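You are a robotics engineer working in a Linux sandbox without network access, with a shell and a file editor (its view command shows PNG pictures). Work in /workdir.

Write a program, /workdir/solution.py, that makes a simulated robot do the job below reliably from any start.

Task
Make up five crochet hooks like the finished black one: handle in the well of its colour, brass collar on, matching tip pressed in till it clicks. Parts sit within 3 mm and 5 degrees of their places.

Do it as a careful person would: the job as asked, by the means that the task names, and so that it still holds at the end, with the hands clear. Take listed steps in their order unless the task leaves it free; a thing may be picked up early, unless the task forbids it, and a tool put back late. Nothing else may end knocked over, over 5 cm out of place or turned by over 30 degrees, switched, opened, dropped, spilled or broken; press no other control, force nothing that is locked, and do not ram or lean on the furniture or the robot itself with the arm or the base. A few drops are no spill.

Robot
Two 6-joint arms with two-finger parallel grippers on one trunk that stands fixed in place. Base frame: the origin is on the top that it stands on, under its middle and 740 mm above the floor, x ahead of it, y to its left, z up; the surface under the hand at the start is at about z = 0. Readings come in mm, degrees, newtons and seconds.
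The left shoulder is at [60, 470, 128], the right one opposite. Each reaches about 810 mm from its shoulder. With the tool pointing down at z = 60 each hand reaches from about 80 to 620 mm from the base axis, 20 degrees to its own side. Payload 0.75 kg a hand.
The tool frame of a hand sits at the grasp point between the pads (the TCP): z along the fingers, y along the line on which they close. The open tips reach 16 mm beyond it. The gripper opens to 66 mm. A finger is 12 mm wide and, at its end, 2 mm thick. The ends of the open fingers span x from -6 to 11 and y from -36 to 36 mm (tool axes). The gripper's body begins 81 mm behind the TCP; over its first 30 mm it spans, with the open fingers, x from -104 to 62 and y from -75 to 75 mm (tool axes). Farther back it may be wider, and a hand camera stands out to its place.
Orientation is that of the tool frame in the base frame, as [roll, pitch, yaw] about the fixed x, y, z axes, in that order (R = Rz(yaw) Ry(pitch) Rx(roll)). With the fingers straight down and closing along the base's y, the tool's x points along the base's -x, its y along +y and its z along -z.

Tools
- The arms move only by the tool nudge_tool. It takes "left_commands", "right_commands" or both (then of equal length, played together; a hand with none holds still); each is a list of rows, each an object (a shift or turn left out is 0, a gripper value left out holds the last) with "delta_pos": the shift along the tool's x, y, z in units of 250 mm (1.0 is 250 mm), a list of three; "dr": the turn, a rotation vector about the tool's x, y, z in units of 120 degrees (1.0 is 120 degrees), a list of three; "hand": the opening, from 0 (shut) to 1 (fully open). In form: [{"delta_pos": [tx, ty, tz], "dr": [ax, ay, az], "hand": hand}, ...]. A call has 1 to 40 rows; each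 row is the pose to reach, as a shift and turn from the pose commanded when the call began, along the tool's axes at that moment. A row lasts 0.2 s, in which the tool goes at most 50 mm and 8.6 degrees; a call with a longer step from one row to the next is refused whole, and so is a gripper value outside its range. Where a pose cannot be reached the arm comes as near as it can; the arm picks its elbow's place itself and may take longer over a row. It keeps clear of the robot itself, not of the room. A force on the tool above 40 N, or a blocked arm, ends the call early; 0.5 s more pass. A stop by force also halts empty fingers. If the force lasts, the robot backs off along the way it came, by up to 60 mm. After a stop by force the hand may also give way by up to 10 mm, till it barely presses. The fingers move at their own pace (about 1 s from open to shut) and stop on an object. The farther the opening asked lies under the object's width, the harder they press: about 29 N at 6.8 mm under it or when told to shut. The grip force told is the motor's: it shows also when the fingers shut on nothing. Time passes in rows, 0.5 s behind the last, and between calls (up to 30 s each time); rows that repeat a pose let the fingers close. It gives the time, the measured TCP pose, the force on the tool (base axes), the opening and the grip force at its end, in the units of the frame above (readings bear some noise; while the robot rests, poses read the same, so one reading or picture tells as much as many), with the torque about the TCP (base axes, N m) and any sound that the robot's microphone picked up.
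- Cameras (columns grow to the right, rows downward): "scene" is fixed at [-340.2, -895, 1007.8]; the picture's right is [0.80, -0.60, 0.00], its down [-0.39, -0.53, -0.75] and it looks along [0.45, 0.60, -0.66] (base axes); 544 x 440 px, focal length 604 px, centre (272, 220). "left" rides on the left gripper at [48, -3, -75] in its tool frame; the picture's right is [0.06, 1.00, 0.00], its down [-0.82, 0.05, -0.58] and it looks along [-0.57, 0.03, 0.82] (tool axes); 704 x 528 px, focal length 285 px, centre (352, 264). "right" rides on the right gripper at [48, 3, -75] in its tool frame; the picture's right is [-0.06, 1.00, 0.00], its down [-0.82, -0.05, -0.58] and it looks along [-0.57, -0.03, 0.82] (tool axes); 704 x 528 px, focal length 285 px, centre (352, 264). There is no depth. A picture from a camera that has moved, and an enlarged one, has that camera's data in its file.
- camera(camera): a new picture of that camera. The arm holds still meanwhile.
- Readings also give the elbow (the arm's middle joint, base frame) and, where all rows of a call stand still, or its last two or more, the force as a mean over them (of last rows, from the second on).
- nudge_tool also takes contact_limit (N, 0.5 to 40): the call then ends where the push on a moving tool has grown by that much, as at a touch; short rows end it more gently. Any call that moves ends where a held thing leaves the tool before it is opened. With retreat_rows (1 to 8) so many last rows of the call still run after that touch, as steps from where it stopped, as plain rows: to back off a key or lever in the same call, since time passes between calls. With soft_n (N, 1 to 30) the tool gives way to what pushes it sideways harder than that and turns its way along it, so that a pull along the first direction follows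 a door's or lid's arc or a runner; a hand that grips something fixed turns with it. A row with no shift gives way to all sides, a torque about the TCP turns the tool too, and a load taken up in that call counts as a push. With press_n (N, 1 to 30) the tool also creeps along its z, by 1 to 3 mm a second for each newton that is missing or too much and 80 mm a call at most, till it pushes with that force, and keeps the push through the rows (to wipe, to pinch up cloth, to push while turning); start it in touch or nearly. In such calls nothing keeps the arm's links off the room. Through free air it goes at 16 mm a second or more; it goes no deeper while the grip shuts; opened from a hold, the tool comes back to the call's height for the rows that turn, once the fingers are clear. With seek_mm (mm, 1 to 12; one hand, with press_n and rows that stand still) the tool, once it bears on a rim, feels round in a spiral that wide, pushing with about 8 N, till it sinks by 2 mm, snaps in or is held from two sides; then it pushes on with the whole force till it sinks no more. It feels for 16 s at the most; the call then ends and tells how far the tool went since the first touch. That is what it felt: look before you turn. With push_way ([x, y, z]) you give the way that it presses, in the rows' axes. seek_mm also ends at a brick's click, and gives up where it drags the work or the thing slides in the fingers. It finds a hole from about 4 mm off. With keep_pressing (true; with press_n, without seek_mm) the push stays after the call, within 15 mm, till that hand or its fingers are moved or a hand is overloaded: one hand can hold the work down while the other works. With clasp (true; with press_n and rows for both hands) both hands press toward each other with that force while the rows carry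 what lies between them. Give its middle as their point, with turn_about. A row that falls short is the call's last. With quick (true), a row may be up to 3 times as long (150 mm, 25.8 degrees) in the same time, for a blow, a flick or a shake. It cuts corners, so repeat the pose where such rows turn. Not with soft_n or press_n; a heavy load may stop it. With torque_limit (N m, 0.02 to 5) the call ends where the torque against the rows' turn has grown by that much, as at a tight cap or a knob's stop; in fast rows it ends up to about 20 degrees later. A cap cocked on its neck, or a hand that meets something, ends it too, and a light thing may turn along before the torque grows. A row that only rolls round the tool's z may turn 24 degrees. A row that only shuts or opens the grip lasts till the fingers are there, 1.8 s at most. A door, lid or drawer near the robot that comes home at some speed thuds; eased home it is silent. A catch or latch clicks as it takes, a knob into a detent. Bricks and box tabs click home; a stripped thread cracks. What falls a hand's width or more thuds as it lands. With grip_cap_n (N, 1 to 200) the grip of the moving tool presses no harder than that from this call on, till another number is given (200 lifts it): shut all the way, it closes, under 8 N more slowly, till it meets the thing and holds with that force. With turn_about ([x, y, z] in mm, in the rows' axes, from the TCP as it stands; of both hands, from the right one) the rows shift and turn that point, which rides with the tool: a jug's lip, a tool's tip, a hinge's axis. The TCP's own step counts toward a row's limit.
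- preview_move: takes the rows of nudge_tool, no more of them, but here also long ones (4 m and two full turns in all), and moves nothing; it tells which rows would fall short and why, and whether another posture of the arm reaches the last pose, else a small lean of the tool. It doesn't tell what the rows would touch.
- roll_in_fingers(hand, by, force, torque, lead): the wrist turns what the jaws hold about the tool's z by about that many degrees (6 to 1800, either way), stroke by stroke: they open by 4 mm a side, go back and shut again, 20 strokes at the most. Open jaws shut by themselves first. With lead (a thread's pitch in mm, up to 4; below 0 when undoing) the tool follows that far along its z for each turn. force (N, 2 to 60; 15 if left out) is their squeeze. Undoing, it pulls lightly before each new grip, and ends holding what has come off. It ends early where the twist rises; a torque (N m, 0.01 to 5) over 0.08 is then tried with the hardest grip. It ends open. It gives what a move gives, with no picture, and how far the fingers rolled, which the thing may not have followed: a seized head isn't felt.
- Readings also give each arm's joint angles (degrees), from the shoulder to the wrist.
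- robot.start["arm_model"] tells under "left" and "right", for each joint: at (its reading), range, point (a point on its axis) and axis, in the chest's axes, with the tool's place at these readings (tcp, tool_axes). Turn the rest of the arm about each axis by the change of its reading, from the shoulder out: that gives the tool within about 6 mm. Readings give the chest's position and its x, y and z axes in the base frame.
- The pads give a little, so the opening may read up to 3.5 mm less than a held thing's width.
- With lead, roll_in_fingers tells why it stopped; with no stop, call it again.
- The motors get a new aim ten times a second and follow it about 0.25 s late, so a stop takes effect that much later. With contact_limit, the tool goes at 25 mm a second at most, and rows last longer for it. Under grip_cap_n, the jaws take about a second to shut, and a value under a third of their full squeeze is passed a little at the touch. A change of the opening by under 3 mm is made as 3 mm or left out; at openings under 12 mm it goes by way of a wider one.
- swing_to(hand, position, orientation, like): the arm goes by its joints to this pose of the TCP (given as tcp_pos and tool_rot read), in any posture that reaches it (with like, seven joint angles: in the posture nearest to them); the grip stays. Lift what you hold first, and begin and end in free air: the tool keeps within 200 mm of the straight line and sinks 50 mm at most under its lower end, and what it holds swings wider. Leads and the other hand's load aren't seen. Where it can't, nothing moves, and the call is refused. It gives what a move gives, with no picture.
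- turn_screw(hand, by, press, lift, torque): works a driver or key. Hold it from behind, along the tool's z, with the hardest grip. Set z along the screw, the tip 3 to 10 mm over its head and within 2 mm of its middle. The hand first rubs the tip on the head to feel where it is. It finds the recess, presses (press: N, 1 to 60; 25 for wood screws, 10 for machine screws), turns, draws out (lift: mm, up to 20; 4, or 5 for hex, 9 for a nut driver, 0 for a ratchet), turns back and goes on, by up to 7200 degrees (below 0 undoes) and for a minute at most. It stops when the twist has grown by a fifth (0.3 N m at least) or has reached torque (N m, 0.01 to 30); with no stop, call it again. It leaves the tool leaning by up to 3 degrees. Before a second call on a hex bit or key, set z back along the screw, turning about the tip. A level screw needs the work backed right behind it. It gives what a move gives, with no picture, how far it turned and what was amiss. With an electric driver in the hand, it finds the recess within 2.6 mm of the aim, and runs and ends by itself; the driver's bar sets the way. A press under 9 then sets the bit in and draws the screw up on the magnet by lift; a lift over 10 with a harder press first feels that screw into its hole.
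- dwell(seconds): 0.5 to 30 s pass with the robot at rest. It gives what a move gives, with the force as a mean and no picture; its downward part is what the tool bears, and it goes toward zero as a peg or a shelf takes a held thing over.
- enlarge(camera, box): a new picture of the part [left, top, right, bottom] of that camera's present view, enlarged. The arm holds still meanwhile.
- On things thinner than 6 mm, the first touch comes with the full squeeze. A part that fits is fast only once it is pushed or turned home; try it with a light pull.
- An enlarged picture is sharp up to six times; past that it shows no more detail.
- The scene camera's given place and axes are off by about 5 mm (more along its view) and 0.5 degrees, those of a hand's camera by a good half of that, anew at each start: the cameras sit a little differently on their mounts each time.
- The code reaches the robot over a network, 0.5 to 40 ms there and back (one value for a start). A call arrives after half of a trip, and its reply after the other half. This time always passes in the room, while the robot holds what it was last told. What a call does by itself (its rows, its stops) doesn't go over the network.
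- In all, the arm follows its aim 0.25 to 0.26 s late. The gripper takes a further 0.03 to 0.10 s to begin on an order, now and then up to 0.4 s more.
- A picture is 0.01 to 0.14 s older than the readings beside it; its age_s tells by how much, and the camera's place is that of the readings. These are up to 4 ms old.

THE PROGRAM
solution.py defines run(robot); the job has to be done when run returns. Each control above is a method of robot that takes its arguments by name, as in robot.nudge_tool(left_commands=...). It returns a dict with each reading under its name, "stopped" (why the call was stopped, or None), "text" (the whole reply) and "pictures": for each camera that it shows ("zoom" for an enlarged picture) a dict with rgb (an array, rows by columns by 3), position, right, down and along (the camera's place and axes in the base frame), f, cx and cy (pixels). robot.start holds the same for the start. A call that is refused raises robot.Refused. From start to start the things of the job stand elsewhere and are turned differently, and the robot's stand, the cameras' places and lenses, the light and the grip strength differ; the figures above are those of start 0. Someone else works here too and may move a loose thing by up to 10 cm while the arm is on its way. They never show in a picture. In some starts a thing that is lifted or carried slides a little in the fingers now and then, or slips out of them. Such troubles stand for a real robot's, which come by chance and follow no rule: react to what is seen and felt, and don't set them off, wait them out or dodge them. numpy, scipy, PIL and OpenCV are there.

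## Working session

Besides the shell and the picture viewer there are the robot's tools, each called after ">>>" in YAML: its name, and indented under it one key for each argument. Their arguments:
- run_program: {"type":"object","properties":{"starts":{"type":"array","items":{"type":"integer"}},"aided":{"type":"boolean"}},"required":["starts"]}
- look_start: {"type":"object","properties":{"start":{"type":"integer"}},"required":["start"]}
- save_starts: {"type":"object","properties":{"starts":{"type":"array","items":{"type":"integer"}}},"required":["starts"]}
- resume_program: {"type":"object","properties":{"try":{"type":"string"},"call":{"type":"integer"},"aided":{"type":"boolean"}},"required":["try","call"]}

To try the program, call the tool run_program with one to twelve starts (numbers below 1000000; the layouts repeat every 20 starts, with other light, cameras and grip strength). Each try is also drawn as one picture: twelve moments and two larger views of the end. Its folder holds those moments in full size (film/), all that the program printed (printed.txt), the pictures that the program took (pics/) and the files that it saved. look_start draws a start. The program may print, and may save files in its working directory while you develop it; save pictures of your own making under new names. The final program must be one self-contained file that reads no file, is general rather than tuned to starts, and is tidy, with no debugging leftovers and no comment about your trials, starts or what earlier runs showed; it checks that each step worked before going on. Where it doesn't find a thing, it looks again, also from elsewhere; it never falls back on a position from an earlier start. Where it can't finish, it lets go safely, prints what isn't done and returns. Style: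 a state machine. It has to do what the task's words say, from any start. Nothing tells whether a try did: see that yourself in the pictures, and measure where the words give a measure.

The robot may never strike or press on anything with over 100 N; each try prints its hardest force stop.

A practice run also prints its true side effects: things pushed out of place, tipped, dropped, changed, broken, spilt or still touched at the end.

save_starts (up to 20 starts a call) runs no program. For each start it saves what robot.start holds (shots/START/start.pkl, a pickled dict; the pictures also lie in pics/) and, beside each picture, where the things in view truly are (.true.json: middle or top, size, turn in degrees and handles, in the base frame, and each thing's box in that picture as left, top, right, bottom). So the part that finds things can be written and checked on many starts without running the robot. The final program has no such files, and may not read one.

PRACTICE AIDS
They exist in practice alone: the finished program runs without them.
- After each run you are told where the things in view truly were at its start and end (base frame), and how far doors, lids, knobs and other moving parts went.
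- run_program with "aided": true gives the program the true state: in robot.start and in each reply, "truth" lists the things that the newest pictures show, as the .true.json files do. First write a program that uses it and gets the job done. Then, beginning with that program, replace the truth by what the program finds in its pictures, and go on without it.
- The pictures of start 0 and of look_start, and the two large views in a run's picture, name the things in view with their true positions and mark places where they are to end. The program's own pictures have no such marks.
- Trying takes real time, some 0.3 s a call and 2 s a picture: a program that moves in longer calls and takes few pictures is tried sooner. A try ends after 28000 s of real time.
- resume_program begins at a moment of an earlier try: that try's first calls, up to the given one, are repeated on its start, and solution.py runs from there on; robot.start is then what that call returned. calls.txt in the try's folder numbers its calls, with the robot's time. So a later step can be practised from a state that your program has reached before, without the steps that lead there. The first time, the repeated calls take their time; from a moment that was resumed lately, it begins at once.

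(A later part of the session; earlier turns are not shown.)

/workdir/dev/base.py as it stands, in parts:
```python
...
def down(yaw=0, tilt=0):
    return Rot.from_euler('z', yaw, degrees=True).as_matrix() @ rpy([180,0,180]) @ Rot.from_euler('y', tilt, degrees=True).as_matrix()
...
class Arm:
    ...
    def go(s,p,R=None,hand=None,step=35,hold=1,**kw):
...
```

```bash
cd /workdir; cat runs/005*/printed.txt | cut -c1-700
```

```text
right cmd [ 420. -560.  300.] got [ 419.9 -559.6  303.2] err [-0.1  0.4  3.2] rot err [ 0.1 -0.2  0. ] F [-14.0, 3.5, -12.3] w 66.0 None [] 1.0
   | ['time: 1.6', "right joints allow a turn about the tool's z of: [190.0, -160.0]"] [-14.0, 4.2, 0.0, 70.3, 0.2, 105.4, -14.0]
left cmd [290.   7. 250.] got [288.9   9.8 249.3] err [-1.1  2.8 -0.7] rot err [-0.1 -0.2  0.3] F [1.4, -3.0, 1.4] w 66.0 None [] 0.6
   | ['time: 2.9', "left joints allow a turn about the tool's z of: [0.0, 0.0]"] [63.6, 45.4, 0.0, 14.0, -0.1, 120.5, 46.8]
dwell [289.    9.9 248.7] [1.4, -3.6, 1.9]
dwell [289.    9.8 248.6] [1.4, -3.6, 1.7]
dwell [289.    9.8 248.5] [0.3, -3.3, 1.0]
left cmd [290.   7. 250.] got [289.    9.8 248.4] err [-1.   2.8 -1.6] rot err [ 0.1 -0.   0.3] F [1.4, -1.6, 0.2] w 66.0 None [] 0.6
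   | ['time: 8.9', "left joints allow a turn about the tool's z of: [0.0, 0.0]"] [63.6, 45.4, 0.0, 14.3, -0.1, 120.4, 46.8]
left cmd [290.   7. 250.] got [289.    9.8 248.4] err [-1.   2.8 -1.6] rot err [ 0.1 -0.   0.3] F [1.3, -2.0, 0.9] w 66.0 None [] 0.8
   | ['time: 10.2', "left joints allow a turn about the tool's z of: [0.0, 0.0]"] [63.6, 45.4, 0.0, 14.3, -0.1, 120.4, 46.8]
left cmd [290.   7. 250.] got [289.    9.8 248.3] err [-1.   2.8 -1.7] rot err [ 0.1 -0.   0.2] F [0.0, -2.2, -0.2] w 66.0 None [] 0.6
   | ['time: 11.6', "left joints allow a turn about the tool's z of: [0.0, 0.0]"] [63.6, 45.4, 0.0, 14.3, 0.0, 120.4, 46.8]
left cmd [290.   7. 250.] got [289.    9.8 248.3] err [-1.   2.8 -1.7] rot err [ 0.1 -0.1 90.2] F [0.5, -3.3, 0.3] w 66.0 None [] 0.9
   | ['time: 12.3', 'left hand out of reach, approached as far as the arm can: row 1 (row 1: the arm is stretched; short by 4.0 mm and 7.0 degrees)', "left joints allow a turn about the tool's z of: [220.0, -120.0]"] [63.6, 45.3, 0.0, 14.4, 0.0, 120.4, 46.8]
left cmd [300. 400. 300.] got [302.4 401.5 297.4] err [ 2.4  1.5 -2.6] rot err [-1.2  0.7 -0.4] F [9.3, -4.1, 5.5] w 66.0 None [] 1.7
   | ['time: 15.6', "left joints allow a turn about the tool's z of: [190.0, -160.0]"] [14.7, -18.7, 0.0, 96.0, 1.4, 103.0, 14.6]
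right cmd [ 300. -200.  220.] got [ 299.3 -205.4  221.1] err [-0.7 -5.4  1.1] rot err [-0.8 -0.1 -0.2] F [-6.5, -10.5, -6.2] w 66.0 None [] 1.5
   | ['time: 18.8', "right joints allow a turn about the tool's z of: [170.0, -170.0]"] [48.2, -0.2, 0.0, 91.6, -0.6, 89.1, 3.3]
dwell [ 299.5 -204.7  221.3] [-6.1, -8.7, -6.0]
dwell [ 299.7 -204.3  221.5] [-6.4, -7.9, -4.1]
dwell [ 299.8 -204.5  221.6] [-4.9, -6.0, -2.7]
right cmd [ 300. -200.  220.] got [ 299.9 -204.3  221.8] err [-0.1 -4.3  1.8] rot err [-0.6 -0.3 -0.1] F [-4.1, -6.4, -2.2] w 66.0 None [] 0.8
   | ['time: 24.7', "right joints allow a turn about the tool's z of: [170.0, -170.0]"] [48.3, -0.1, 0.0, 91.3, -0.6, 89.0, 3.3]
right cmd [ 300. -200.  220.] got [ 300.  -204.1  221.9] err [ 0.  -4.1  1.9] rot err [-0.6 -0.3 -0.1] F [-4.9, -4.6, -1.8] w 66.0 None [] 0.9
   | ['time: 26.1', "right joints allow a turn about the tool's z of: [170.0, -170.0]"] [48.3, -0.1, 0.0, 91.3, -0.6, 89.0, 3.3]
right cmd [ 300. -200.  220.] got [ 300.2 -203.7  222.1] err [ 0.2 -3.7  2.1] rot err [-0.5 -0.4 -0.1] F [-3.5, -4.9, -1.7] w 66.0 None [] 0.5
   | ['time: 27.4', "right joints allow a turn about the tool's z of: [170.0, -170.0]"] [48.3, -0.1, 0.0, 91.3, -0.6, 89.0, 3.3]
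right cmd [ 301. -200.  220.] got [ 300.5 -203.3  221.9] err [-0.5 -3.3  1.9] rot err [-0.4 -0.4 -0.1] F [-4.0, -6.4, -2.1] w 66.0 None [] 0.4
right cmd [ 302. -200.  220.] got [ 301.  -202.8  220. ] err [-1.  -2.8  0. ] rot err [-0.6 -0.2 -0.1] F [-9.0, -10.0, -5.4] w 66.0 None [] 0.4
right cmd [ 303. -200.  220.] got [ 301.2 -202.6  220.2] err [-1.8 -2.6  0.2] rot err [-0.6 -0.2 -0.1] F [-8.3, -8.1, -5.9] w 66.0 None [] 0.4
right cmd [ 304. -200.  220.] got [ 301.8 -202.2  219.3] err [-2.2 -2.2 -0.7] rot err [-0.7 -0.1 -0.1] F [-9.8, -9.5, -6.2] w 66.0 None [] 0.7
right cmd [ 305. -200.  220.] got [ 302.8 -201.4  219.6] err [-2.2 -1.4 -0.4] rot err [-0.6 -0.2 -0.2] F [-8.3, -8.6, -6.2] w 66.0 None [] 0.5
right cmd [ 304. -200.  220.] got [ 303.  -201.3  219.7] err [-1.  -1.3 -0.3] rot err [-0.6 -0.3 -0.2] F [-4.6, -4.7, -2.9] w 66.0 None [] 0.4
right cmd [ 303. -200.  220.] got [ 303.  -201.2  219.8] err [ 0.  -1.2 -0.2] rot err [-0.6 -0.3 -0.2] F [-1.1, -1.4, 1.1] w 66.0 None [] 0.6
right cmd [ 302. -200.  220.] got [ 302.6 -200.9  220. ] err [ 0.6 -0.9  0. ] rot err [-0.6 -0.3 -0.1] F [0.2, -0.2, 0.9] w 66.0 None [] 0.6
right cmd [ 301. -200.  220.] got [ 302.1 -200.4  220. ] err [ 1.1 -0.4  0. ] rot err [-0.6 -0.3 -0.1] F [-0.1, -0.3, 0.9] w 66.0 None [] 0.5
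right cmd [ 300. -200.  220.] got [ 301.6 -199.4  219.3] err [ 1.6  0.6 -0.7] rot err [-0.6 -0.3 -0.1] F [4.6, 5.6, 5.9] w 66.0 None [] 0.6
right cmd [ 300. -199.  220.] got [ 301.2 -199.3  219.1] err [ 1.2 -0.3 -0.9] rot err [-0.6 -0.3 -0.1] F [2.5, 2.1, 2.5] w 66.0 None [] 0.6
right cmd [ 300. -198.  220.] got [ 300.7 -198.8  219.1] err [ 0.7 -0.8 -0.9] rot err [-0.6 -0.3 -0.1] F [0.4, -1.2, 0.9] w 66.0 None [] 0.4
right cmd [ 300. -197.  220.] got [ 299.9 -198.3  219.3] err [-0.1 -1.3 -0.7] rot err [-0.6 -0.3 -0.1] F [-1.5, -2.5, -1.7] w 66.0 None [] 0.6
right cmd [ 300. -196.  220.] got [ 299.9 -198.1  219.4] err [-0.1 -2.1 -0.6] rot err [-0.6 -0.3 -0.1] F [-3.4, -5.1, -2.8] w 66.0 None [] 0.5
right cmd [ 300. -195.  220.] got [ 298.8 -196.8  219.1] err [-1.2 -1.8 -0.9] rot err [-0.6 -0.3 -0.1] F [-2.7, -4.7, -0.8] w 66.0 None [] 0.6
right cmd [ 300. -196.  220.] got [ 298.8 -196.8  219.2] err [-1.2 -0.8 -0.8] rot err [-0.5 -0.4 -0.1] F [-1.2, -2.3, -0.5] w 66.0 None [] 0.6
right cmd [ 300. -197.  220.] got [ 298.9 -196.8  219.2] err [-1.1  0.2 -0.8] rot err [-0.5 -0.4 -0.1] F [-0.6, 0.5, -0.3] w 66.0 None [] 0.4
right cmd [ 300. -198.  220.] got [ 299.8 -197.5  219.2] err [-0.2  0.5 -0.8] rot err [-0.6 -0.3 -0.3] F [-0.4, 0.4, 0.2] w 66.0 None [] 0.6
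right cmd [ 300. -199.  220.] got [ 299.9 -197.7  219.1] err [-0.1  1.3 -0.9] rot err [-0.6 -0.3 -0.3] F [2.3, 3.3, 3.2] w 66.0 None [] 0.5
right cmd [ 300. -200.  220.] got [ 299.7 -198.4  218.9] err [-0.3  1.6 -1.1] rot err [-0.6 -0.3 -0.3] F [5.8, 7.0, 6.1] w 66.0 None [] 0.6
right cmd [ 300. -200.  221.] got [ 299.8 -198.6  218.8] err [-0.2  1.4 -2.2] rot err [-0.6 -0.2 -0.3] F [2.4, 2.0, 2.5] w 66.0 None [] 0.6
right cmd [ 300. -200.  222.] got [ 299.9 -198.8  218.8] err [-0.1  1.2 -3.2] rot err [-0.6 -0.2 -0.3] F [-0.1, 1.1, -0.9] w 66.0 None [] 0.6
right cmd [ 300. -200.  223.] got [ 299.8 -199.8  218.7] err [-0.2  0.2 -4.3] rot err [-0.9 -0.1 -0.3] F [-4.6, -4.3, -7.3] w 66.0 None [] 0.4
right cmd [ 300. -200.  224.] got [ 299.9 -199.7  219. ] err [-0.1  0.3 -5. ] rot err [-0.9 -0.1 -0.3] F [-4.4, -4.0, -6.0] w 66.0 None [] 0.4
right cmd [ 300. -200.  225.] got [ 299.3 -200.2  219.4] err [-0.7 -0.2 -5.6] rot err [-1.1  0.1 -0.3] F [-6.0, -4.8, -7.2] w 66.0 None [] 0.6
right cmd [ 300. -200.  224.] got [ 299.4 -200.1  219.7] err [-0.6 -0.1 -4.3] rot err [-1.   0.  -0.3] F [-2.2, -3.3, -4.2] w 66.0 None [] 0.4
right cmd [ 300. -200.  223.] got [ 299.8 -199.7  219.7] err [-0.2  0.3 -3.3] rot err [-0.9 -0.1 -0.3] F [1.8, 3.6, 2.0] w 66.0 None [] 0.5
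right cmd [ 300. -200.  222.] got [ 299.8 -199.7  219.7] err [-0.2  0.3 -2.3] rot err [-0.9 -0.1 -0.3] F [3.3, 4.0, 2.5] w 66.0 None [] 0.6
right cmd [ 300. -200.  221.] got [ 300.3 -199.   219.6] err [ 0.3  1.  -1.4] rot err [-0.6 -0.2 -0.3] F [6.1, 6.5, 5.8] w 66.0 None [] 0.4
right cmd [ 300. -200.  220.] got [ 300.3 -198.9  218.4] err [ 0.3  1.1 -1.6] rot err [-0.6 -0.3 -0.3] F [5.0, 3.9, 4.9] w 66.0 None [] 0.5
{'stopped': None, 'text': 'right hand would fall short: row 1 (row 1: joint 5 at its end (1 is at the shoulder); short by 334.0 mm and 0.0 degrees; no clear posture reaches the last pose from here)', 'right hand would fall short': 'row 1 (row 1: joint 5 at its end (1 is at the shoulder); short by 334.0 mm and 0.0 degrees; no clear posture reaches the last pose from here)', 'pictures': {}}
['Refused', '__class__', '__delattr__', '__dict__', '__dir__', '__doc__', '__eq__', '__firstlineno__', '__format__', '__ge__', '__getattr__', '__getattribute__', '__getstate__', '__gt__', '__hash__', '__init__', '__init_subclass__', '__le__', '__lt__', '__module__', '__ne__', '__new__', '__reduce__', '__reduce_ex__', '__repr__', '__setattr__', '__sizeof__', '__static_attributes__', '__str__', '__subclasshook__', '__weakref__', '_answer', '_n', 'start']
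```

```bash
cd /workdir; cat > dev/kin.py <<'EOF'
import numpy as np
from scipy.spatial.transform import Rotation as Rot
def rotv(v): return Rot.from_rotvec(v).as_matrix()
def pose(R=None,p=(0,0,0)):
    T=np.eye(4); T[:3,3]=p
    if R is not None: T[:3,:3]=R
    return T
def inv(T): return pose(T[:3,:3].T,-T[:3,:3].T@T[:3,3])
class Chain:
    def __init__(s,start,side):
        m=start['arm_model'][side]
        live=[i for i,a in enumerate(m['axis']) if np.linalg.norm(a)>0.5]
        s.live=live
        c=np.array(start['chest position'])
        s.q0=np.radians(np.array(m['at'])[live]); s.lim=np.radians(np.array(m['range'])[live])
        s.pt=np.array(m['point'])[live]+c; s.ax=np.array(m['axis'])[live]; s.ax/=np.linalg.norm(s.ax,axis=1)[:,None]
        s.T0=pose(Rot.from_matrix(np.array(m['tool_axes']).T).as_matrix(),np.array(m['tcp'])+c)
    def fk(s,q,jac=False):
        T=np.eye(4); A=[];P=[]
        Rs=Rot.from_rotvec(s.ax*(q-s.q0)[:,None]).as_matrix()
        for i in range(6):
            A.append(T[:3,:3]@s.ax[i]); P.append(T[:3,:3]@s.pt[i]+T[:3,3])
            T=T@pose(Rs[i],s.pt[i]-Rs[i]@s.pt[i])
        T=T@s.T0
        if not jac: return T
        A=np.array(A);P=np.array(P)
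        return T,np.vstack([np.cross(A,T[:3,3]-P).T,A.T]),P
    def ik(s,T,q):
        q=np.array(q,float)
        for _ in range(60):
            C,J,_=s.fk(q,True)
            e=np.r_[T[:3,3]-C[:3,3],200*Rot.from_matrix(T[:3,:3]@C[:3,:3].T).as_rotvec()]
            if np.linalg.norm(e)<0.003: return q
            J[3:]*=200
            d=np.linalg.solve(J.T@J+np.eye(6)*1,J.T@e)
            q=q+d*min(1,0.4/np.abs(d).max())
        return None
EOF
cat > dev/e4.py <<'EOF'
def snap(robot,A,tag,D):
    r=robot.camera(camera=A.side)
    D.append(dict(tag=tag,side=A.side,cmd=pose(A.R,A.p),rep={k:v for k,v in r.items() if k not in('pictures','text')},pic=r['pictures'][A.side]))
def run(robot):
    import json
    L=Arm(robot,'left'); R=Arm(robot,'right'); D=[]
    T=robot.start['truth']
    st=[t for t in T if t['name']=='hook stand'][0]
    H=np.mean([t['centre'] for t in T if t['name']=='hook handle'],0)
    C=np.mean([t['centre'] for t in T if t['name'] in('hook tip','brass collar')],0)
    S=np.array(st['centre'])
    L.go(L.p*[1,1,0]+[0,0,250])
    for yaw,tilt,z in [(0,0,240),(-45,0,230),(-90,0,230),(-90,-20,220),(-90,-40,200),(-45,-30,200),(0,-25,200),(-45,20,240)]:
        Rr=down(yaw,tilt); a=np.radians(-tilt+12)
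        p=H*[1,1,0]+[0,0,z]-np.array([np.cos(np.radians(yaw)),np.sin(np.radians(yaw)),0])*((z+60)*np.tan(a)-48)
        L.go(p,Rr); snap(robot,L,'H',D)
    L.go([350,400,260],down(0))
    for yaw,tilt,z in [(0,0,240),(45,0,200),(90,0,220),(-40,0,200),(0,15,200)]:
        Rr=down(yaw,tilt); a=np.radians(-tilt+8)
        p=C*[1,1,0]+[0,0,z]-np.array([np.cos(np.radians(yaw)),np.sin(np.radians(yaw)),0])*((z+60)*np.tan(a)-48)
        R.go(p,Rr); snap(robot,R,'C',D)
    R.go(R.p*[1,1,0]+[0,0,240])
    y0=(st['yaw']+90+30)%180-30
    for yaw,tilt,z in [(y0-45,0,230),(y0+45,0,230),(y0,-20,230),(y0,15,230),(y0,0,220)]:
        Rr=down(yaw,tilt); a=np.radians(-tilt+8)
        p=S*[1,1,0]+[0,0,z]-np.array([np.cos(np.radians(yaw)),np.sin(np.radians(yaw)),0])*((z+40)*np.tan(a)-48)
        R.go(p,Rr); snap(robot,R,'S',D)
    ch=Chain(robot.start,'right')
    q0=ch.ik(pose(R.R,R.p),np.radians(np.array(R.last['right_joint angles'])[ch.live]))
    for j in range(6):
        amp=[1.6,1.6,1.6,2.5,2.5,3][j]
        for k in [1,0.3,-0.3,-1,-0.3,0.3]:
            q=q0.copy(); q[j]+=np.radians(amp*k)
            Tq=ch.fk(q); R.go(Tq[:3,3],Tq[:3,:3]); snap(robot,R,'S%d'%j,D)
    for h in [0.3,0,1]:
        R.go(R.p,hand=h,hold=0); snap(robot,R,'Sg',D)
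    pickle.dump(dict(D=D,start=robot.start),open('data.pkl','wb'))
EOF
cat dev/base.py dev/kin.py dev/e4.py > solution.py
```

```text
(no output)
```

>>> run_program:
  starts: [1,2,9]
  aided: true

```text
start 1: the program ran to its end; ended at 84 s after 117 calls; force stops 0; side effects: none; picture: runs/006_start1/film.png
truly, at the start (base frame, mm): hook stand middle [309.0, -131.0, 20.0], turned 23.0 degrees; hook handle middle [329.0, 197.0, 57.0], turned -98.0 degrees; brass collar middle [213.0, -324.0, 25.0], turned -85.0 degrees; hook handle middle [244.0, 239.0, 57.0], turned -98.0 degrees; brass collar middle [217.0, -371.0, 25.0], turned -85.0 degrees; hook handle middle [228.0, 120.0, 57.0], turned -98.0 degrees; brass collar middle [221.0, -419.0, 25.0], turned -85.0 degrees; hook handle middle [321.0, 137.0, 57.0], turned -98.0 degrees; brass collar middle [225.0, -467.0, 25.0], turned -85.0 degrees; hook handle middle [236.0, 179.0, 57.0], turned -98.0 degrees; brass collar middle [228.0, -515.0, 25.0], turned -85.0 degrees; hook tip middle [285.0, -414.0, 46.0], turned -85.0 degrees; hook tip middle [343.0, -445.0, 46.0], turned -85.0 degrees; hook tip middle [291.0, -484.0, 46.0], turned -85.0 degrees; hook tip middle [280.0, -344.0, 46.0], turned -85.0 degrees; hook tip middle [337.0, -375.0, 46.0], turned -85.0 degrees
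truly, at the end (base frame, mm): hook stand middle [309.0, -131.0, 20.0], turned 23.0 degrees; hook handle middle [329.0, 197.0, 57.0], turned -98.0 degrees; brass collar middle [213.0, -324.0, 25.0], turned -85.0 degrees; hook handle middle [244.0, 239.0, 57.0], turned -98.0 degrees; brass collar middle [217.0, -371.0, 25.0], turned -85.0 degrees; hook handle middle [228.0, 120.0, 57.0], turned -98.0 degrees; brass collar middle [221.0, -419.0, 25.0], turned -85.0 degrees; hook handle middle [321.0, 137.0, 57.0], turned -98.0 degrees; brass collar middle [225.0, -467.0, 25.0], turned -85.0 degrees; hook handle middle [236.0, 179.0, 57.0], turned -98.0 degrees; brass collar middle [228.0, -515.0, 25.0], turned -85.0 degrees; hook tip middle [285.0, -414.0, 46.0], turned -85.0 degrees; hook tip middle [343.0, -445.0, 46.0], turned -85.0 degrees; hook tip middle [291.0, -484.0, 46.0], turned -85.0 degrees; hook tip middle [280.0, -344.0, 46.0], turned -85.0 degrees; hook tip middle [337.0, -375.0, 46.0], turned -85.0 degrees
4, 3.4, 4.1] w 66.0 None [] 0.5
right cmd [ 306.7 -121.9  220. ] got [ 307.9 -122.8  217.9] err [ 1.2 -0.9 -2.1] rot err [-0.7 -0.2 -0.1] F [0.2, -0.3, 0.2] w 66.0 None [] 0.5
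right cmd [ 302.4 -119.   220. ] got [ 303.  -119.5  217.7] err [ 0.6 -0.5 -2.3] rot err [-0.6 -0.2 -0. ] F [-1.3, -1.8, -0.5] w 66.0 None [] 0.4
right cmd [ 299.5 -127.6  220.2] got [ 299.8 -126.9  218.1] err [ 0.3  0.7 -2.1] rot err [-0.3  0.1 -0. ] F [-1.6, -2.9, -1.8] w 66.0 None [] 0.5
right cmd [ 303.  -122.6  220. ] got [ 302.5 -122.9  217.8] err [-0.5 -0.3 -2.2] rot err [-0.6  0.3 -0. ] F [0.5, 0.2, 1.6] w 66.0 None [] 0.5
right cmd [ 306.  -118.3  220. ] got [ 304.8 -119.   217.8] err [-1.2 -0.7 -2.2] rot err [-0.7  0.4 -0.1] F [-1.8, -3.3, -1.6] w 66.0 None [] 0.5
right cmd [ 309.5 -113.3  220.2] got [ 309.6 -113.5  217.9] err [ 0.1 -0.2 -2.3] rot err [-0.5  0.  -0. ] F [2.5, 1.9, 2.1] w 66.0 None [] 0.7
right cmd [ 306.  -118.3  220. ] got [ 307.  -117.7  217.9] err [ 1.   0.6 -2.1] rot err [-0.3 -0.1 -0.1] F [-1.0, -2.2, -1.8] w 66.0 None [] 0.4
right cmd [ 303.  -122.6  220. ] got [ 304.  -121.8  218.1] err [ 1.   0.8 -1.9] rot err [-0.3 -0.2 -0.1] F [-1.1, -1.3, -1.6] w 66.0 None [] 0.5
right cmd [ 304.5 -120.4  220. ] got [ 304.2 -121.5  218.1] err [-0.3 -1.1 -1.9] rot err [-0.8  0.2  0.3] F [-2.6, -3.6, -2.5] w 66.0 None [] 0.6
right cmd [ 304.5 -120.4  220. ] got [ 304.5 -121.3  218. ] err [-0.  -0.9 -2. ] rot err [-0.7  0.1 -0.5] F [-1.3, -4.0, -0.7] w 66.0 None [] 0.6
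right cmd [ 304.5 -120.5  220. ] got [ 304.3 -120.5  218.2] err [-0.2 -0.  -1.8] rot err [-0.5  0.2 -0.3] F [0.7, 1.5, 1.5] w 66.0 None [] 0.6
right cmd [ 304.5 -120.5  220. ] got [ 305.  -120.5  218. ] err [ 0.5 -0.  -2. ] rot err [-0.5 -0.  -0.1] F [-2.3, -4.2, -2.7] w 66.0 None [] 0.5
right cmd [ 304.5 -120.5  220. ] got [ 304.7 -120.6  218.1] err [ 0.2 -0.1 -1.9] rot err [-0.6  0.1  0.2] F [-3.7, -4.4, -2.9] w 66.0 None [] 0.4
right cmd [ 304.5 -120.4  220. ] got [ 304.4 -120.9  218.4] err [-0.1 -0.5 -1.6] rot err [-0.6  0.2  0.3] F [-7.3, -10.9, -7.0] w 66.0 None [] 0.7
right cmd [ 304.5 -120.4  220. ] got [ 304.9 -120.8  218.5] err [ 0.4 -0.4 -1.5] rot err [-0.6 -0.  -0.1] F [-5.5, -8.5, -5.6] w 20.3 None [] 0.6
right cmd [ 304.5 -120.4  220. ] got [ 304.9 -119.4  218.6] err [ 0.4  1.  -1.4] rot err [-0.3 -0.  -0.1] F [2.1, 3.7, 4.9] w 0.0 None [] 0.5
right cmd [ 304.5 -120.4  220. ] got [ 304.9 -119.7  218.7] err [ 0.4  0.7 -1.3] rot err [-0.4 -0.1 -0.1] F [-3.8, -4.3, -4.1] w 66.0 None [] 1.0

start 2: the program ran to its end; ended at 86 s after 117 calls; force stops 0; side effects: none; picture: runs/006_start2/film.png
truly, at the start (base frame, mm): hook stand middle [255.0, -142.0, 20.0], turned 149.0 degrees; hook handle middle [375.0, 227.0, 57.0], turned -84.0 degrees; brass collar middle [269.0, -318.0, 25.0], turned -99.0 degrees; hook handle middle [282.0, 247.0, 57.0], turned -84.0 degrees; brass collar middle [261.0, -366.0, 25.0], turned -99.0 degrees; hook handle middle [295.0, 128.0, 57.0], turned -84.0 degrees; brass collar middle [253.0, -413.0, 25.0], turned -99.0 degrees; hook handle middle [381.0, 168.0, 57.0], turned -84.0 degrees; brass collar middle [246.0, -460.0, 25.0], turned -99.0 degrees; hook handle middle [289.0, 188.0,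 57.0], turned -84.0 degrees; brass collar middle [238.0, -508.0, 25.0], turned -99.0 degrees; hook tip middle [317.0, -423.0, 46.0], turned -99.0 degrees; hook tip middle [366.0, -467.0, 46.0], turned -99.0 degrees; hook tip middle [306.0, -492.0, 46.0], turned -99.0 degrees; hook tip middle [329.0, -354.0, 46.0], turned -99.0 degrees; hook tip middle [377.0, -398.0, 46.0], turned -99.0 degrees
truly, at the end (base frame, mm): hook stand middle [255.0, -142.0, 20.0], turned 149.0 degrees; hook handle middle [375.0, 227.0, 57.0], turned -84.0 degrees; brass collar middle [269.0, -318.0, 25.0], turned -99.0 degrees; hook handle middle [282.0, 247.0, 57.0], turned -84.0 degrees; brass collar middle [261.0, -366.0, 25.0], turned -99.0 degrees; hook handle middle [295.0, 128.0, 57.0], turned -84.0 degrees; brass collar middle [253.0, -413.0, 25.0], turned -99.0 degrees; hook handle middle [381.0, 168.0, 57.0], turned -84.0 degrees; brass collar middle [246.0, -460.0, 25.0], turned -99.0 degrees; hook handle middle [289.0, 188.0, 57.0], turned -84.0 degrees; brass collar middle [238.0, -508.0, 25.0], turned -99.0 degrees; hook tip middle [317.0, -423.0, 46.0], turned -99.0 degrees; hook tip middle [366.0, -467.0, 46.0], turned -99.0 degrees; hook tip middle [306.0, -492.0, 46.0], turned -99.0 degrees; hook tip middle [329.0, -354.0, 46.0], turned -99.0 degrees; hook tip middle [377.0, -398.0, 46.0], turned -99.0 degrees
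.1, -4.7, -4.2] w 65.9 None [] 0.5
right cmd [ 263.2 -133.5  220. ] got [ 263.4 -134.6  215.2] err [ 0.2 -1.1 -4.8] rot err [-1.2 -0.4 -0.1] F [1.4, 1.4, 1.6] w 65.9 None [] 0.6
right cmd [ 258.7 -130.8  220. ] got [ 258.4 -131.7  215. ] err [-0.3 -0.9 -5. ] rot err [-1.1 -0.3 -0.1] F [-1.4, -3.3, -2.5] w 65.9 None [] 0.5
right cmd [ 256.4 -139.7  220.2] got [ 255.4 -139.5  215.3] err [-1.   0.2 -4.9] rot err [-0.9 -0.1 -0.1] F [-2.6, -1.9, -2.5] w 65.9 None [] 0.7
right cmd [ 259.6 -134.4  220. ] got [ 258.6 -136.4  215.2] err [-1.  -2.  -4.8] rot err [-1.4 -0.1 -0.1] F [-1.5, -1.3, 0.0] w 65.9 None [] 0.5
right cmd [ 262.2 -129.9  220. ] got [ 261.6 -131.5  215.1] err [-0.6 -1.6 -4.9] rot err [-1.3 -0.1 -0.1] F [0.9, 1.3, 1.4] w 65.9 None [] 0.4
right cmd [ 265.4 -124.7  220.2] got [ 264.  -126.9  215.2] err [-1.4 -2.2 -5. ] rot err [-1.3  0.1 -0.1] F [0.2, -0.5, 1.5] w 65.9 None [] 0.4
right cmd [ 262.2 -129.9  220. ] got [ 262.9 -129.7  215.1] err [ 0.7  0.2 -4.9] rot err [-0.7 -0.4 -0.1] F [0.1, 0.5, -0.6] w 65.9 None [] 0.5
right cmd [ 259.6 -134.4  220. ] got [ 260.  -134.9  215. ] err [ 0.4 -0.5 -5. ] rot err [-1.  -0.3 -0.2] F [-2.0, -3.8, -3.1] w 65.9 None [] 0.7
right cmd [ 260.9 -132.2  220. ] got [ 260.5 -133.6  215.1] err [-0.4 -1.4 -4.9] rot err [-1.1 -0.1  0.3] F [0.0, -0.2, 1.3] w 65.9 None [] 0.4
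right cmd [ 260.9 -132.2  220. ] got [ 260.5 -133.5  215.2] err [-0.4 -1.3 -4.8] rot err [-1.1 -0.1 -0.3] F [-2.2, -3.1, -1.2] w 65.9 None [] 0.5
right cmd [ 260.9 -132.2  220. ] got [ 260.5 -133.5  215.2] err [-0.4 -1.3 -4.8] rot err [-1.1 -0.2 -0.2] F [-1.8, -2.0, -0.9] w 65.9 None [] 0.6
right cmd [ 260.9 -132.2  220. ] got [ 260.6 -133.4  215.3] err [-0.3 -1.2 -4.7] rot err [-1.1 -0.1 -0.4] F [-3.0, -5.0, -2.8] w 65.9 None [] 0.6
right cmd [ 260.9 -132.2  220. ] got [ 260.6 -133.3  215.4] err [-0.3 -1.1 -4.6] rot err [-1.1 -0.2  0.3] F [-3.3, -6.3, -4.1] w 65.9 None [] 0.5
right cmd [ 260.9 -132.2  220. ] got [ 260.7 -133.2  215.5] err [-0.2 -1.  -4.5] rot err [-1.  -0.2  0.2] F [-3.2, -5.4, -3.3] w 65.9 None [] 0.6
right cmd [ 260.9 -132.2  220. ] got [ 260.7 -133.1  215.6] err [-0.2 -0.9 -4.4] rot err [-1.  -0.2  0.2] F [-2.1, -2.5, -1.2] w 19.5 None [] 0.7
right cmd [ 260.9 -132.2  220. ] got [ 260.9 -132.8  215.6] err [-0.  -0.6 -4.4] rot err [-1.  -0.2  0.2] F [-1.2, -3.5, -1.4] w 0.0 None [] 0.6
right cmd [ 260.9 -132.2  220. ] got [ 260.9 -132.8  215.6] err [-0.  -0.6 -4.4] rot err [-1.  -0.2  0.2] F [0.6, 0.2, 0.7] w 65.9 None [] 0.8

start 9: the program ran to its end; ended at 89 s after 117 calls; force stops 0; side effects: none; picture: runs/006_start9/film.png
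truly, at the start (base frame, mm): hook stand middle [275.0, -146.0, 20.0], turned -138.0 degrees; hook handle middle [369.0, 163.0, 57.0], turned -99.0 degrees; brass collar middle [261.0, -369.0, 25.0], turned -90.0 degrees; hook handle middle [284.0, 207.0, 57.0], turned -99.0 degrees; brass collar middle [261.0, -417.0, 25.0], turned -90.0 degrees; hook handle middle [266.0, 88.0, 57.0], turned -99.0 degrees; brass collar middle [261.0, -465.0, 25.0], turned -90.0 degrees; hook handle middle [359.0, 104.0, 57.0], turned -99.0 degrees; brass collar middle [261.0, -513.0, 25.0], turned -90.0 degrees; hook handle middle [275.0, 148.0, 57.0], turned -99.0 degrees; brass collar middle [261.0, -561.0, 25.0], turned -90.0 degrees; hook tip middle [326.0, -465.0, 46.0], turned -90.0 degrees; hook tip middle [381.0, -500.0, 46.0], turned -90.0 degrees; hook tip middle [326.0, -535.0, 46.0], turned -90.0 degrees; hook tip middle [326.0, -395.0, 46.0], turned -90.0 degrees; hook tip middle [381.0, -430.0, 46.0], turned -90.0 degrees
truly, at the end (base frame, mm): hook stand middle [275.0, -146.0, 20.0], turned -138.0 degrees; hook handle middle [369.0, 163.0, 57.0], turned -99.0 degrees; brass collar middle [261.0, -369.0, 25.0], turned -90.0 degrees; hook handle middle [284.0, 207.0, 57.0], turned -99.0 degrees; brass collar middle [261.0, -417.0, 25.0], turned -90.0 degrees; hook handle middle [266.0, 88.0, 57.0], turned -99.0 degrees; brass collar middle [261.0, -465.0, 25.0], turned -90.0 degrees; hook handle middle [359.0, 104.0, 57.0], turned -99.0 degrees; brass collar middle [261.0, -513.0, 25.0], turned -90.0 degrees; hook handle middle [275.0, 148.0, 57.0], turned -99.0 degrees; brass collar middle [261.0, -561.0, 25.0], turned -90.0 degrees; hook tip middle [326.0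, -465.0, 46.0], turned -90.0 degrees; hook tip middle [381.0, -500.0, 46.0], turned -90.0 degrees; hook tip middle [326.0, -535.0, 46.0], turned -90.0 degrees; hook tip middle [326.0, -395.0, 46.0], turned -90.0 degrees; hook tip middle [381.0, -430.0, 46.0], turned -90.0 degrees
2.4, -2.5, -3.1] w 65.9 None [] 0.6
right cmd [ 269.6 -138.9  220. ] got [ 270.1 -139.7  215.9] err [ 0.5 -0.8 -4.1] rot err [-1.1 -0.4  0.2] F [-2.9, -6.0, -3.7] w 65.9 None [] 0.6
right cmd [ 265.1 -136.1  220. ] got [ 266.  -136.4  215.8] err [ 0.9 -0.3 -4.2] rot err [-1.  -0.5  0.2] F [2.3, 2.2, 3.2] w 65.9 None [] 0.6
right cmd [ 262.7 -144.9  220.2] got [ 261.7 -144.8  215.9] err [-1.   0.1 -4.3] rot err [-0.9  0.   0.2] F [-3.9, -5.8, -5.0] w 65.9 None [] 0.6
right cmd [ 265.9 -139.7  220. ] got [ 265.6 -140.   215.9] err [-0.3 -0.3 -4.1] rot err [-0.9 -0.2  0.2] F [1.5, 0.9, 0.9] w 65.9 None [] 0.5
right cmd [ 268.7 -135.3  220. ] got [ 267.9 -136.4  215.9] err [-0.8 -1.1 -4.1] rot err [-1.2  0.   0.2] F [-4.0, -5.2, -3.4] w 65.9 None [] 0.5
right cmd [ 271.9 -130.1  220.2] got [ 271.6 -130.3  216.2] err [-0.3 -0.2 -4. ] rot err [-0.9 -0.2  0.2] F [2.6, 3.2, 3.3] w 65.9 None [] 0.5
right cmd [ 268.7 -135.3  220. ] got [ 268.6 -135.1  216. ] err [-0.1  0.2 -4. ] rot err [-0.8 -0.2  0.2] F [-3.1, -4.2, -3.4] w 65.9 None [] 0.5
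right cmd [ 265.9 -139.7  220. ] got [ 266.3 -139.6  216.2] err [ 0.4  0.1 -3.8] rot err [-0.8 -0.3  0.2] F [-2.1, -3.6, -2.6] w 65.9 None [] 0.5
right cmd [ 267.3 -137.5  220. ] got [ 267.5 -138.1  216.2] err [ 0.2 -0.6 -3.8] rot err [-1.  -0.2  0.3] F [-1.4, -2.2, 0.1] w 65.9 None [] 0.5
right cmd [ 267.3 -137.5  220. ] got [ 267.6 -138.   216.3] err [ 0.3 -0.5 -3.7] rot err [-1.  -0.2 -0.4] F [-1.9, -3.6, -1.8] w 65.9 None [] 0.5
right cmd [ 267.3 -137.5  220. ] got [ 267.6 -138.   216.4] err [ 0.3 -0.5 -3.6] rot err [-1.  -0.2 -0.3] F [-1.0, -3.1, -2.3] w 65.9 None [] 0.5
right cmd [ 267.3 -137.5  220. ] got [ 267.6 -137.9  216.5] err [ 0.3 -0.4 -3.5] rot err [-0.9 -0.2 -0.2] F [-1.3, -3.8, -2.0] w 65.9 None [] 0.5
right cmd [ 267.3 -137.5  220. ] got [ 267.7 -137.8  216.6] err [ 0.4 -0.3 -3.4] rot err [-0.9 -0.2  0.2] F [-5.1, -5.9, -4.5] w 65.9 None [] 0.6
right cmd [ 267.3 -137.5  220. ] got [ 267.7 -137.7  216.7] err [ 0.4 -0.2 -3.3] rot err [-0.9 -0.2  0.1] F [-2.0, -3.6, -1.8] w 65.9 None [] 0.6
right cmd [ 267.3 -137.5  220. ] got [ 267.7 -137.7  216.7] err [ 0.4 -0.2 -3.3] rot err [-0.9 -0.2  0.1] F [0.1, 0.7, 0.3] w 19.9 None [] 0.6
right cmd [ 267.3 -137.5  220. ] got [ 267.7 -137.7  216.7] err [ 0.4 -0.2 -3.3] rot err [-0.9 -0.2  0.1] F [0.1, 0.9, -0.3] w 0.0 None [] 0.6
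right cmd [ 267.3 -137.5  220. ] got [ 267.8 -137.7  216.7] err [ 0.5 -0.2 -3.3] rot err [-0.9 -0.2  0.1] F [-0.5, 0.1, 0.7] w 65.9 None [] 0.7
```

```bash
cd /workdir; ls -lad runs/*; ls -la --time-style=full-iso runs/*/data.pkl
```

```text
drwxr-xr-x 3 agent agent 4096 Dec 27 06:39 runs/002_start1
drwxr-xr-x 4 agent agent 4096 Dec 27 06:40 runs/003_start0
drwxr-xr-x 4 agent agent 4096 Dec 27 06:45 runs/004_start12
drwxr-xr-x 4 agent agent 4096 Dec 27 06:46 runs/005_start12
drwxr-xr-x 4 agent agent 4096 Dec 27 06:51 runs/006_start1
drwxr-xr-x 4 agent agent 4096 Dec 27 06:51 runs/006_start2
drwxr-xr-x 4 agent agent 4096 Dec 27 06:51 runs/006_start9
-rw-r--r-- 1 agent agent 66681526 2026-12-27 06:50:58.724811601 +0000 runs/006_start1/data.pkl
-rw-r--r-- 1 agent agent 66681528 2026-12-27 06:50:58.604811606 +0000 runs/006_start2/data.pkl
-rw-r--r-- 1 agent agent 66681531 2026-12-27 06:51:01.676811468 +0000 runs/006_start9/data.pkl
```

```bash
cd /workdir; python3 -c "
import cv2,numpy as np,pickle
rows=[]
for s in [1,2,9]:
    D=pickle.load(open(f'runs/006_start{s}/data.pkl','rb'))['D']
    rows.append(np.hstack([cv2.resize(D[i]['pic']['rgb'][:,:,::-1],(528,396),interpolation=cv2.INTER_AREA) for i in [3,9,17]]))
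cv2.imwrite('/tmp/a.png',np.vstack(rows))
ims=[cv2.imread(f'shots/{s}/pics/000_right.png')[:300,100:604] for s in range(20)]
ims=[cv2.resize(i,(403,240),interpolation=cv2.INTER_AREA) for i in ims]
cv2.imwrite('/tmp/b.png',np.vstack([np.hstack(ims[i*4:i*4+4]) for i in range(5)]))
"
```

```text
(no output)
```

View /tmp/a.png

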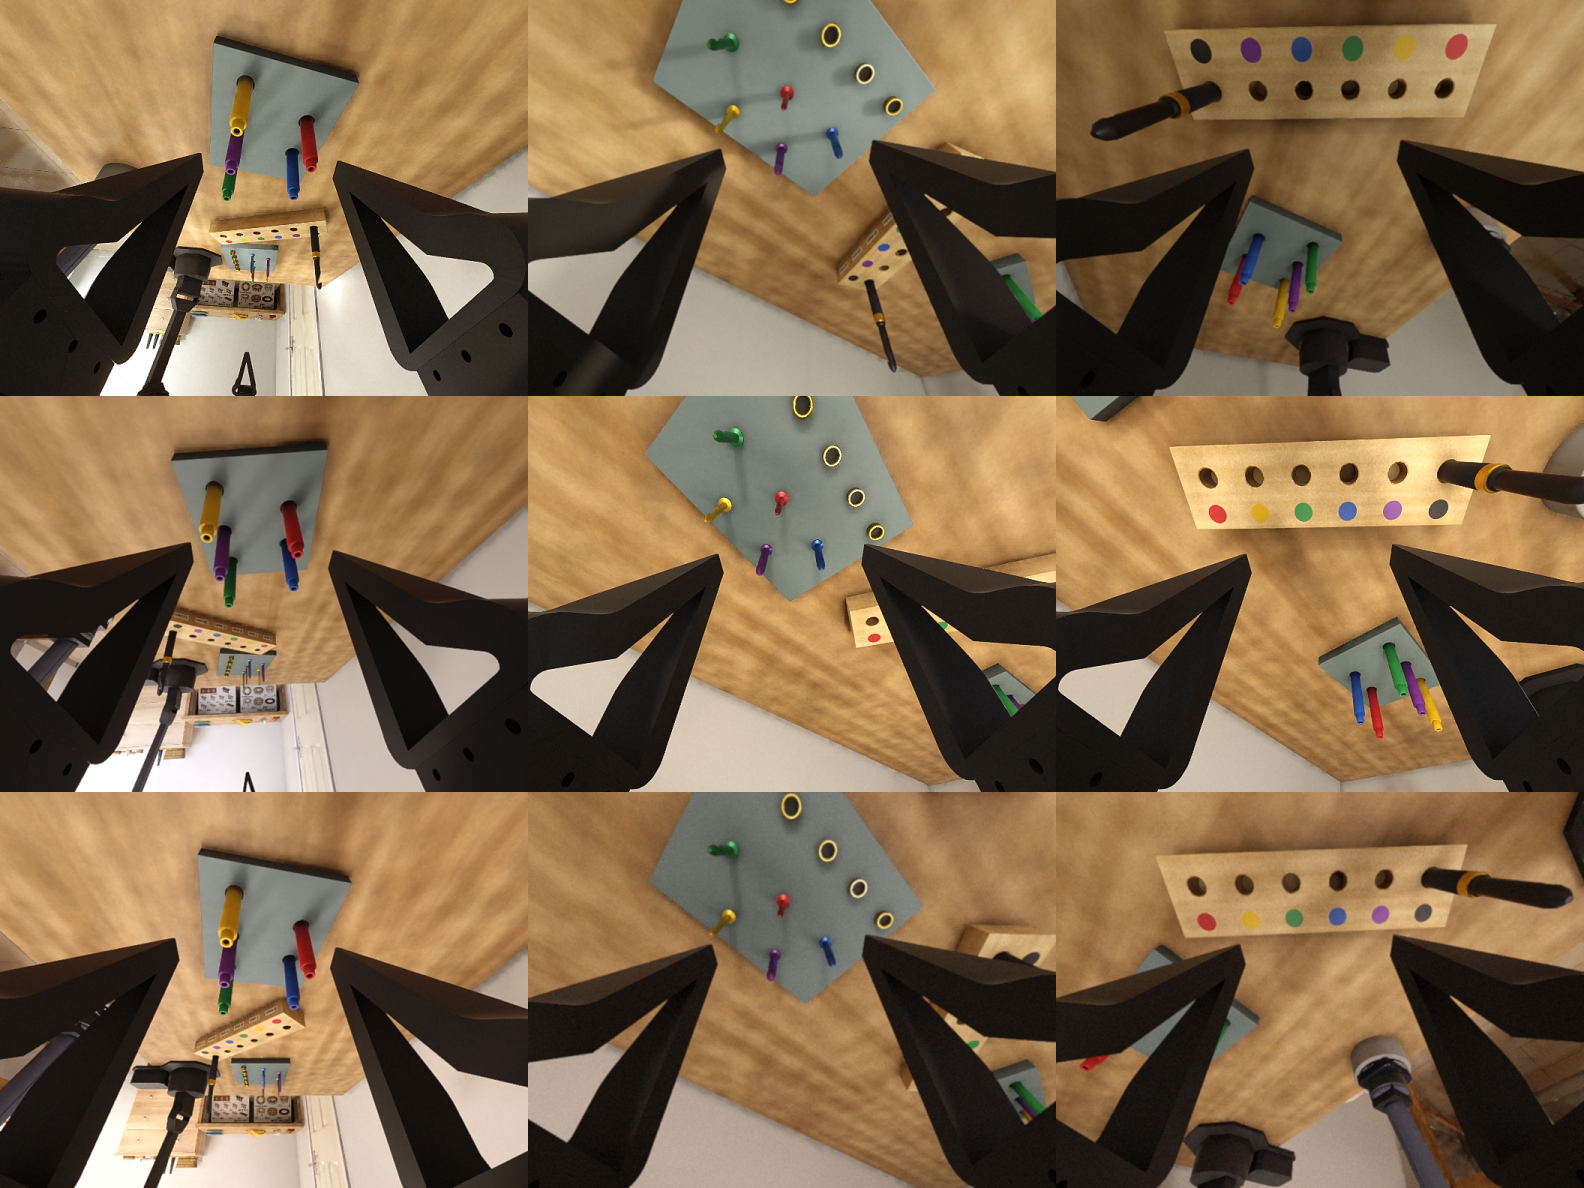

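View /tmp/b.png

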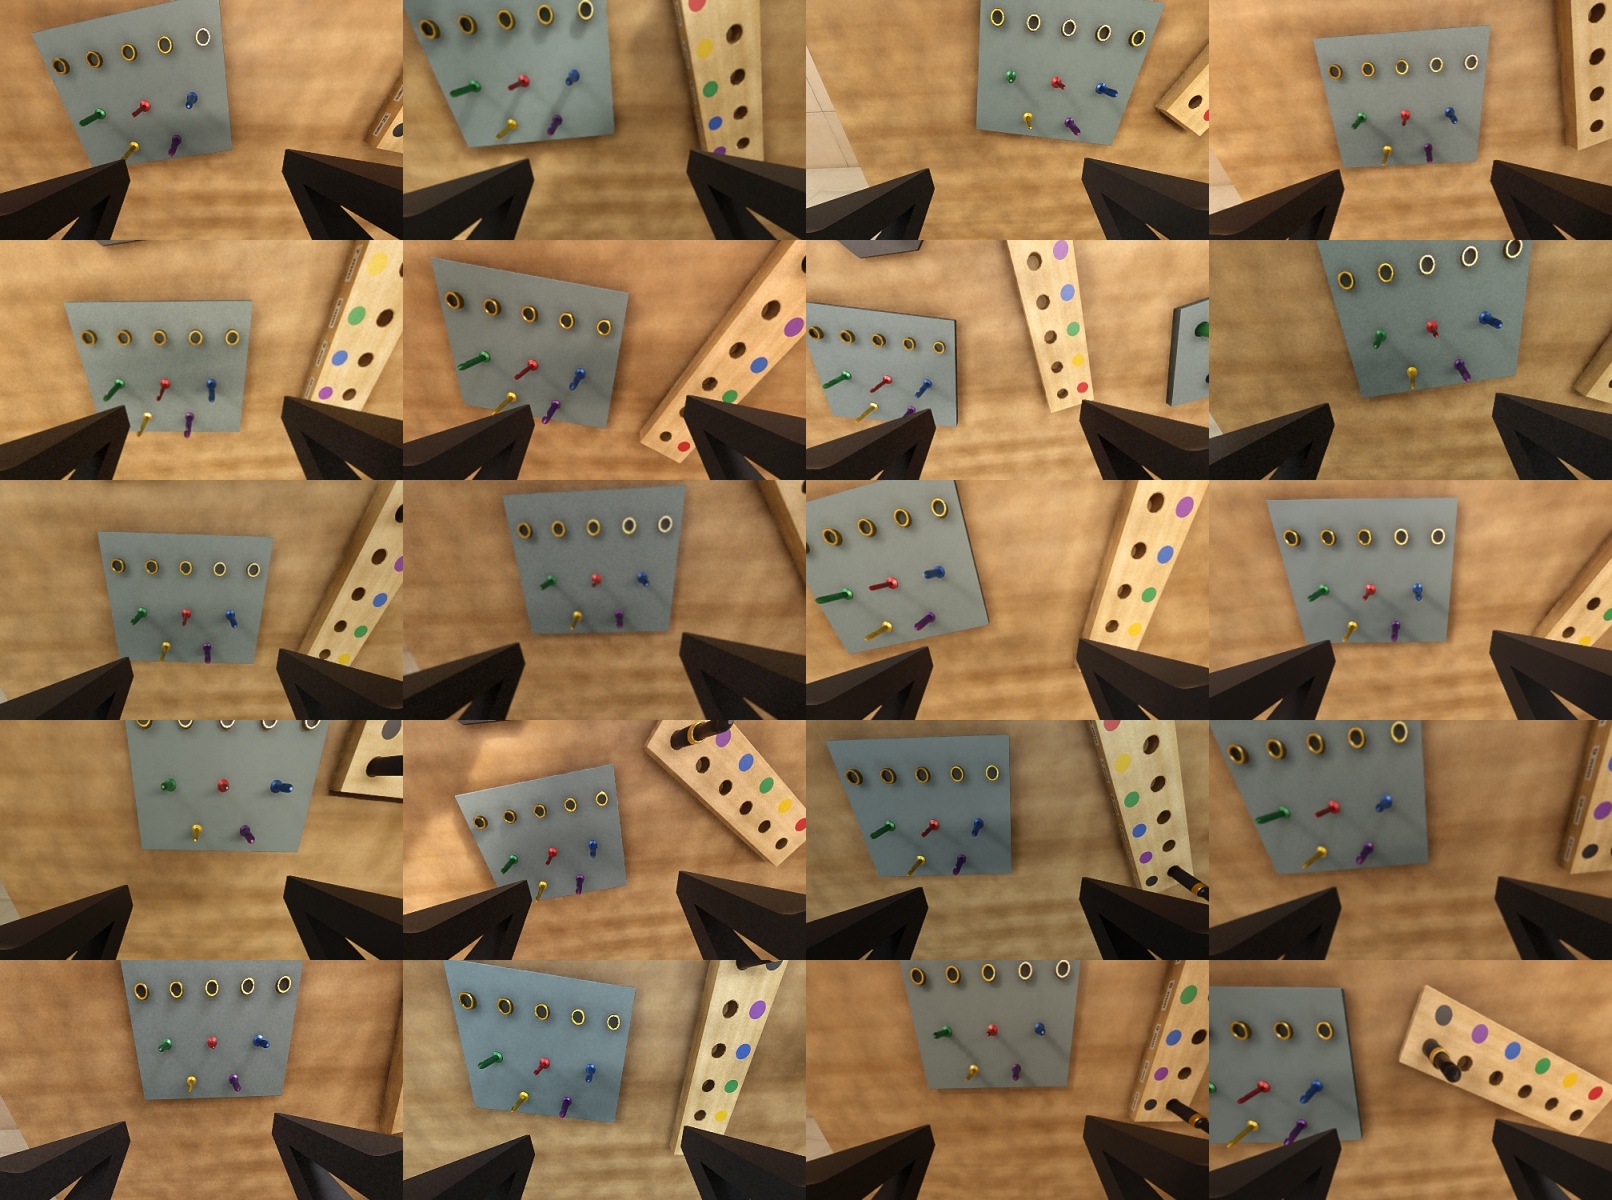

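```bash
cd /workdir; python3 -c "
import cv2,numpy as np,pickle
D=pickle.load(open('runs/006_start2/data.pkl','rb'))['D']
def g(i): return (255*(i/255.)**0.6).astype('uint8')
ims=[cv2.resize(g(D[i]['pic']['rgb'][160:300,230:480,::-1]),None,fx=3,fy=3,interpolation=cv2.INTER_CUBIC) for i in [-1,-3,-2]]
ims.append(cv2.resize(D[17]['pic']['rgb'][40:180,230:480,::-1],None,fx=3,fy=3,interpolation=cv2.INTER_NEAREST))
cv2.imwrite('/tmp/a.png',np.vstack([np.hstack(ims[:2]),np.hstack(ims[2:])]))
# rectified stand
im=D[17]['pic']['rgb']
print(D[-3]['rep']['right_grip_width'])
src=np.float32([[153,69],[579,53],[541,170],[188,177]]); 
src=np.float32([[1170-1056,447-396],[1490-1056,435-396],[1462-1056,523-396],[1197-1056,529-396]])*4/3
M=cv2.getPerspectiveTransform(src,np.float32([[0,0],[1500,0],[1500,400],[0,400]]))
cv2.imwrite('/tmp/b.png',cv2.warpPerspective(im[:,:,::-1],M,(1500,400),flags=cv2.INTER_CUBIC))
"
```

```text
Traceback (most recent call last):
  File "<string>", line 10, in <module>
    print(D[-3]['rep']['right_grip_width'])
          ~~~~~~~~~~~~^^^^^^^^^^^^^^^^^^^^
KeyError: 'right_grip_width'
```

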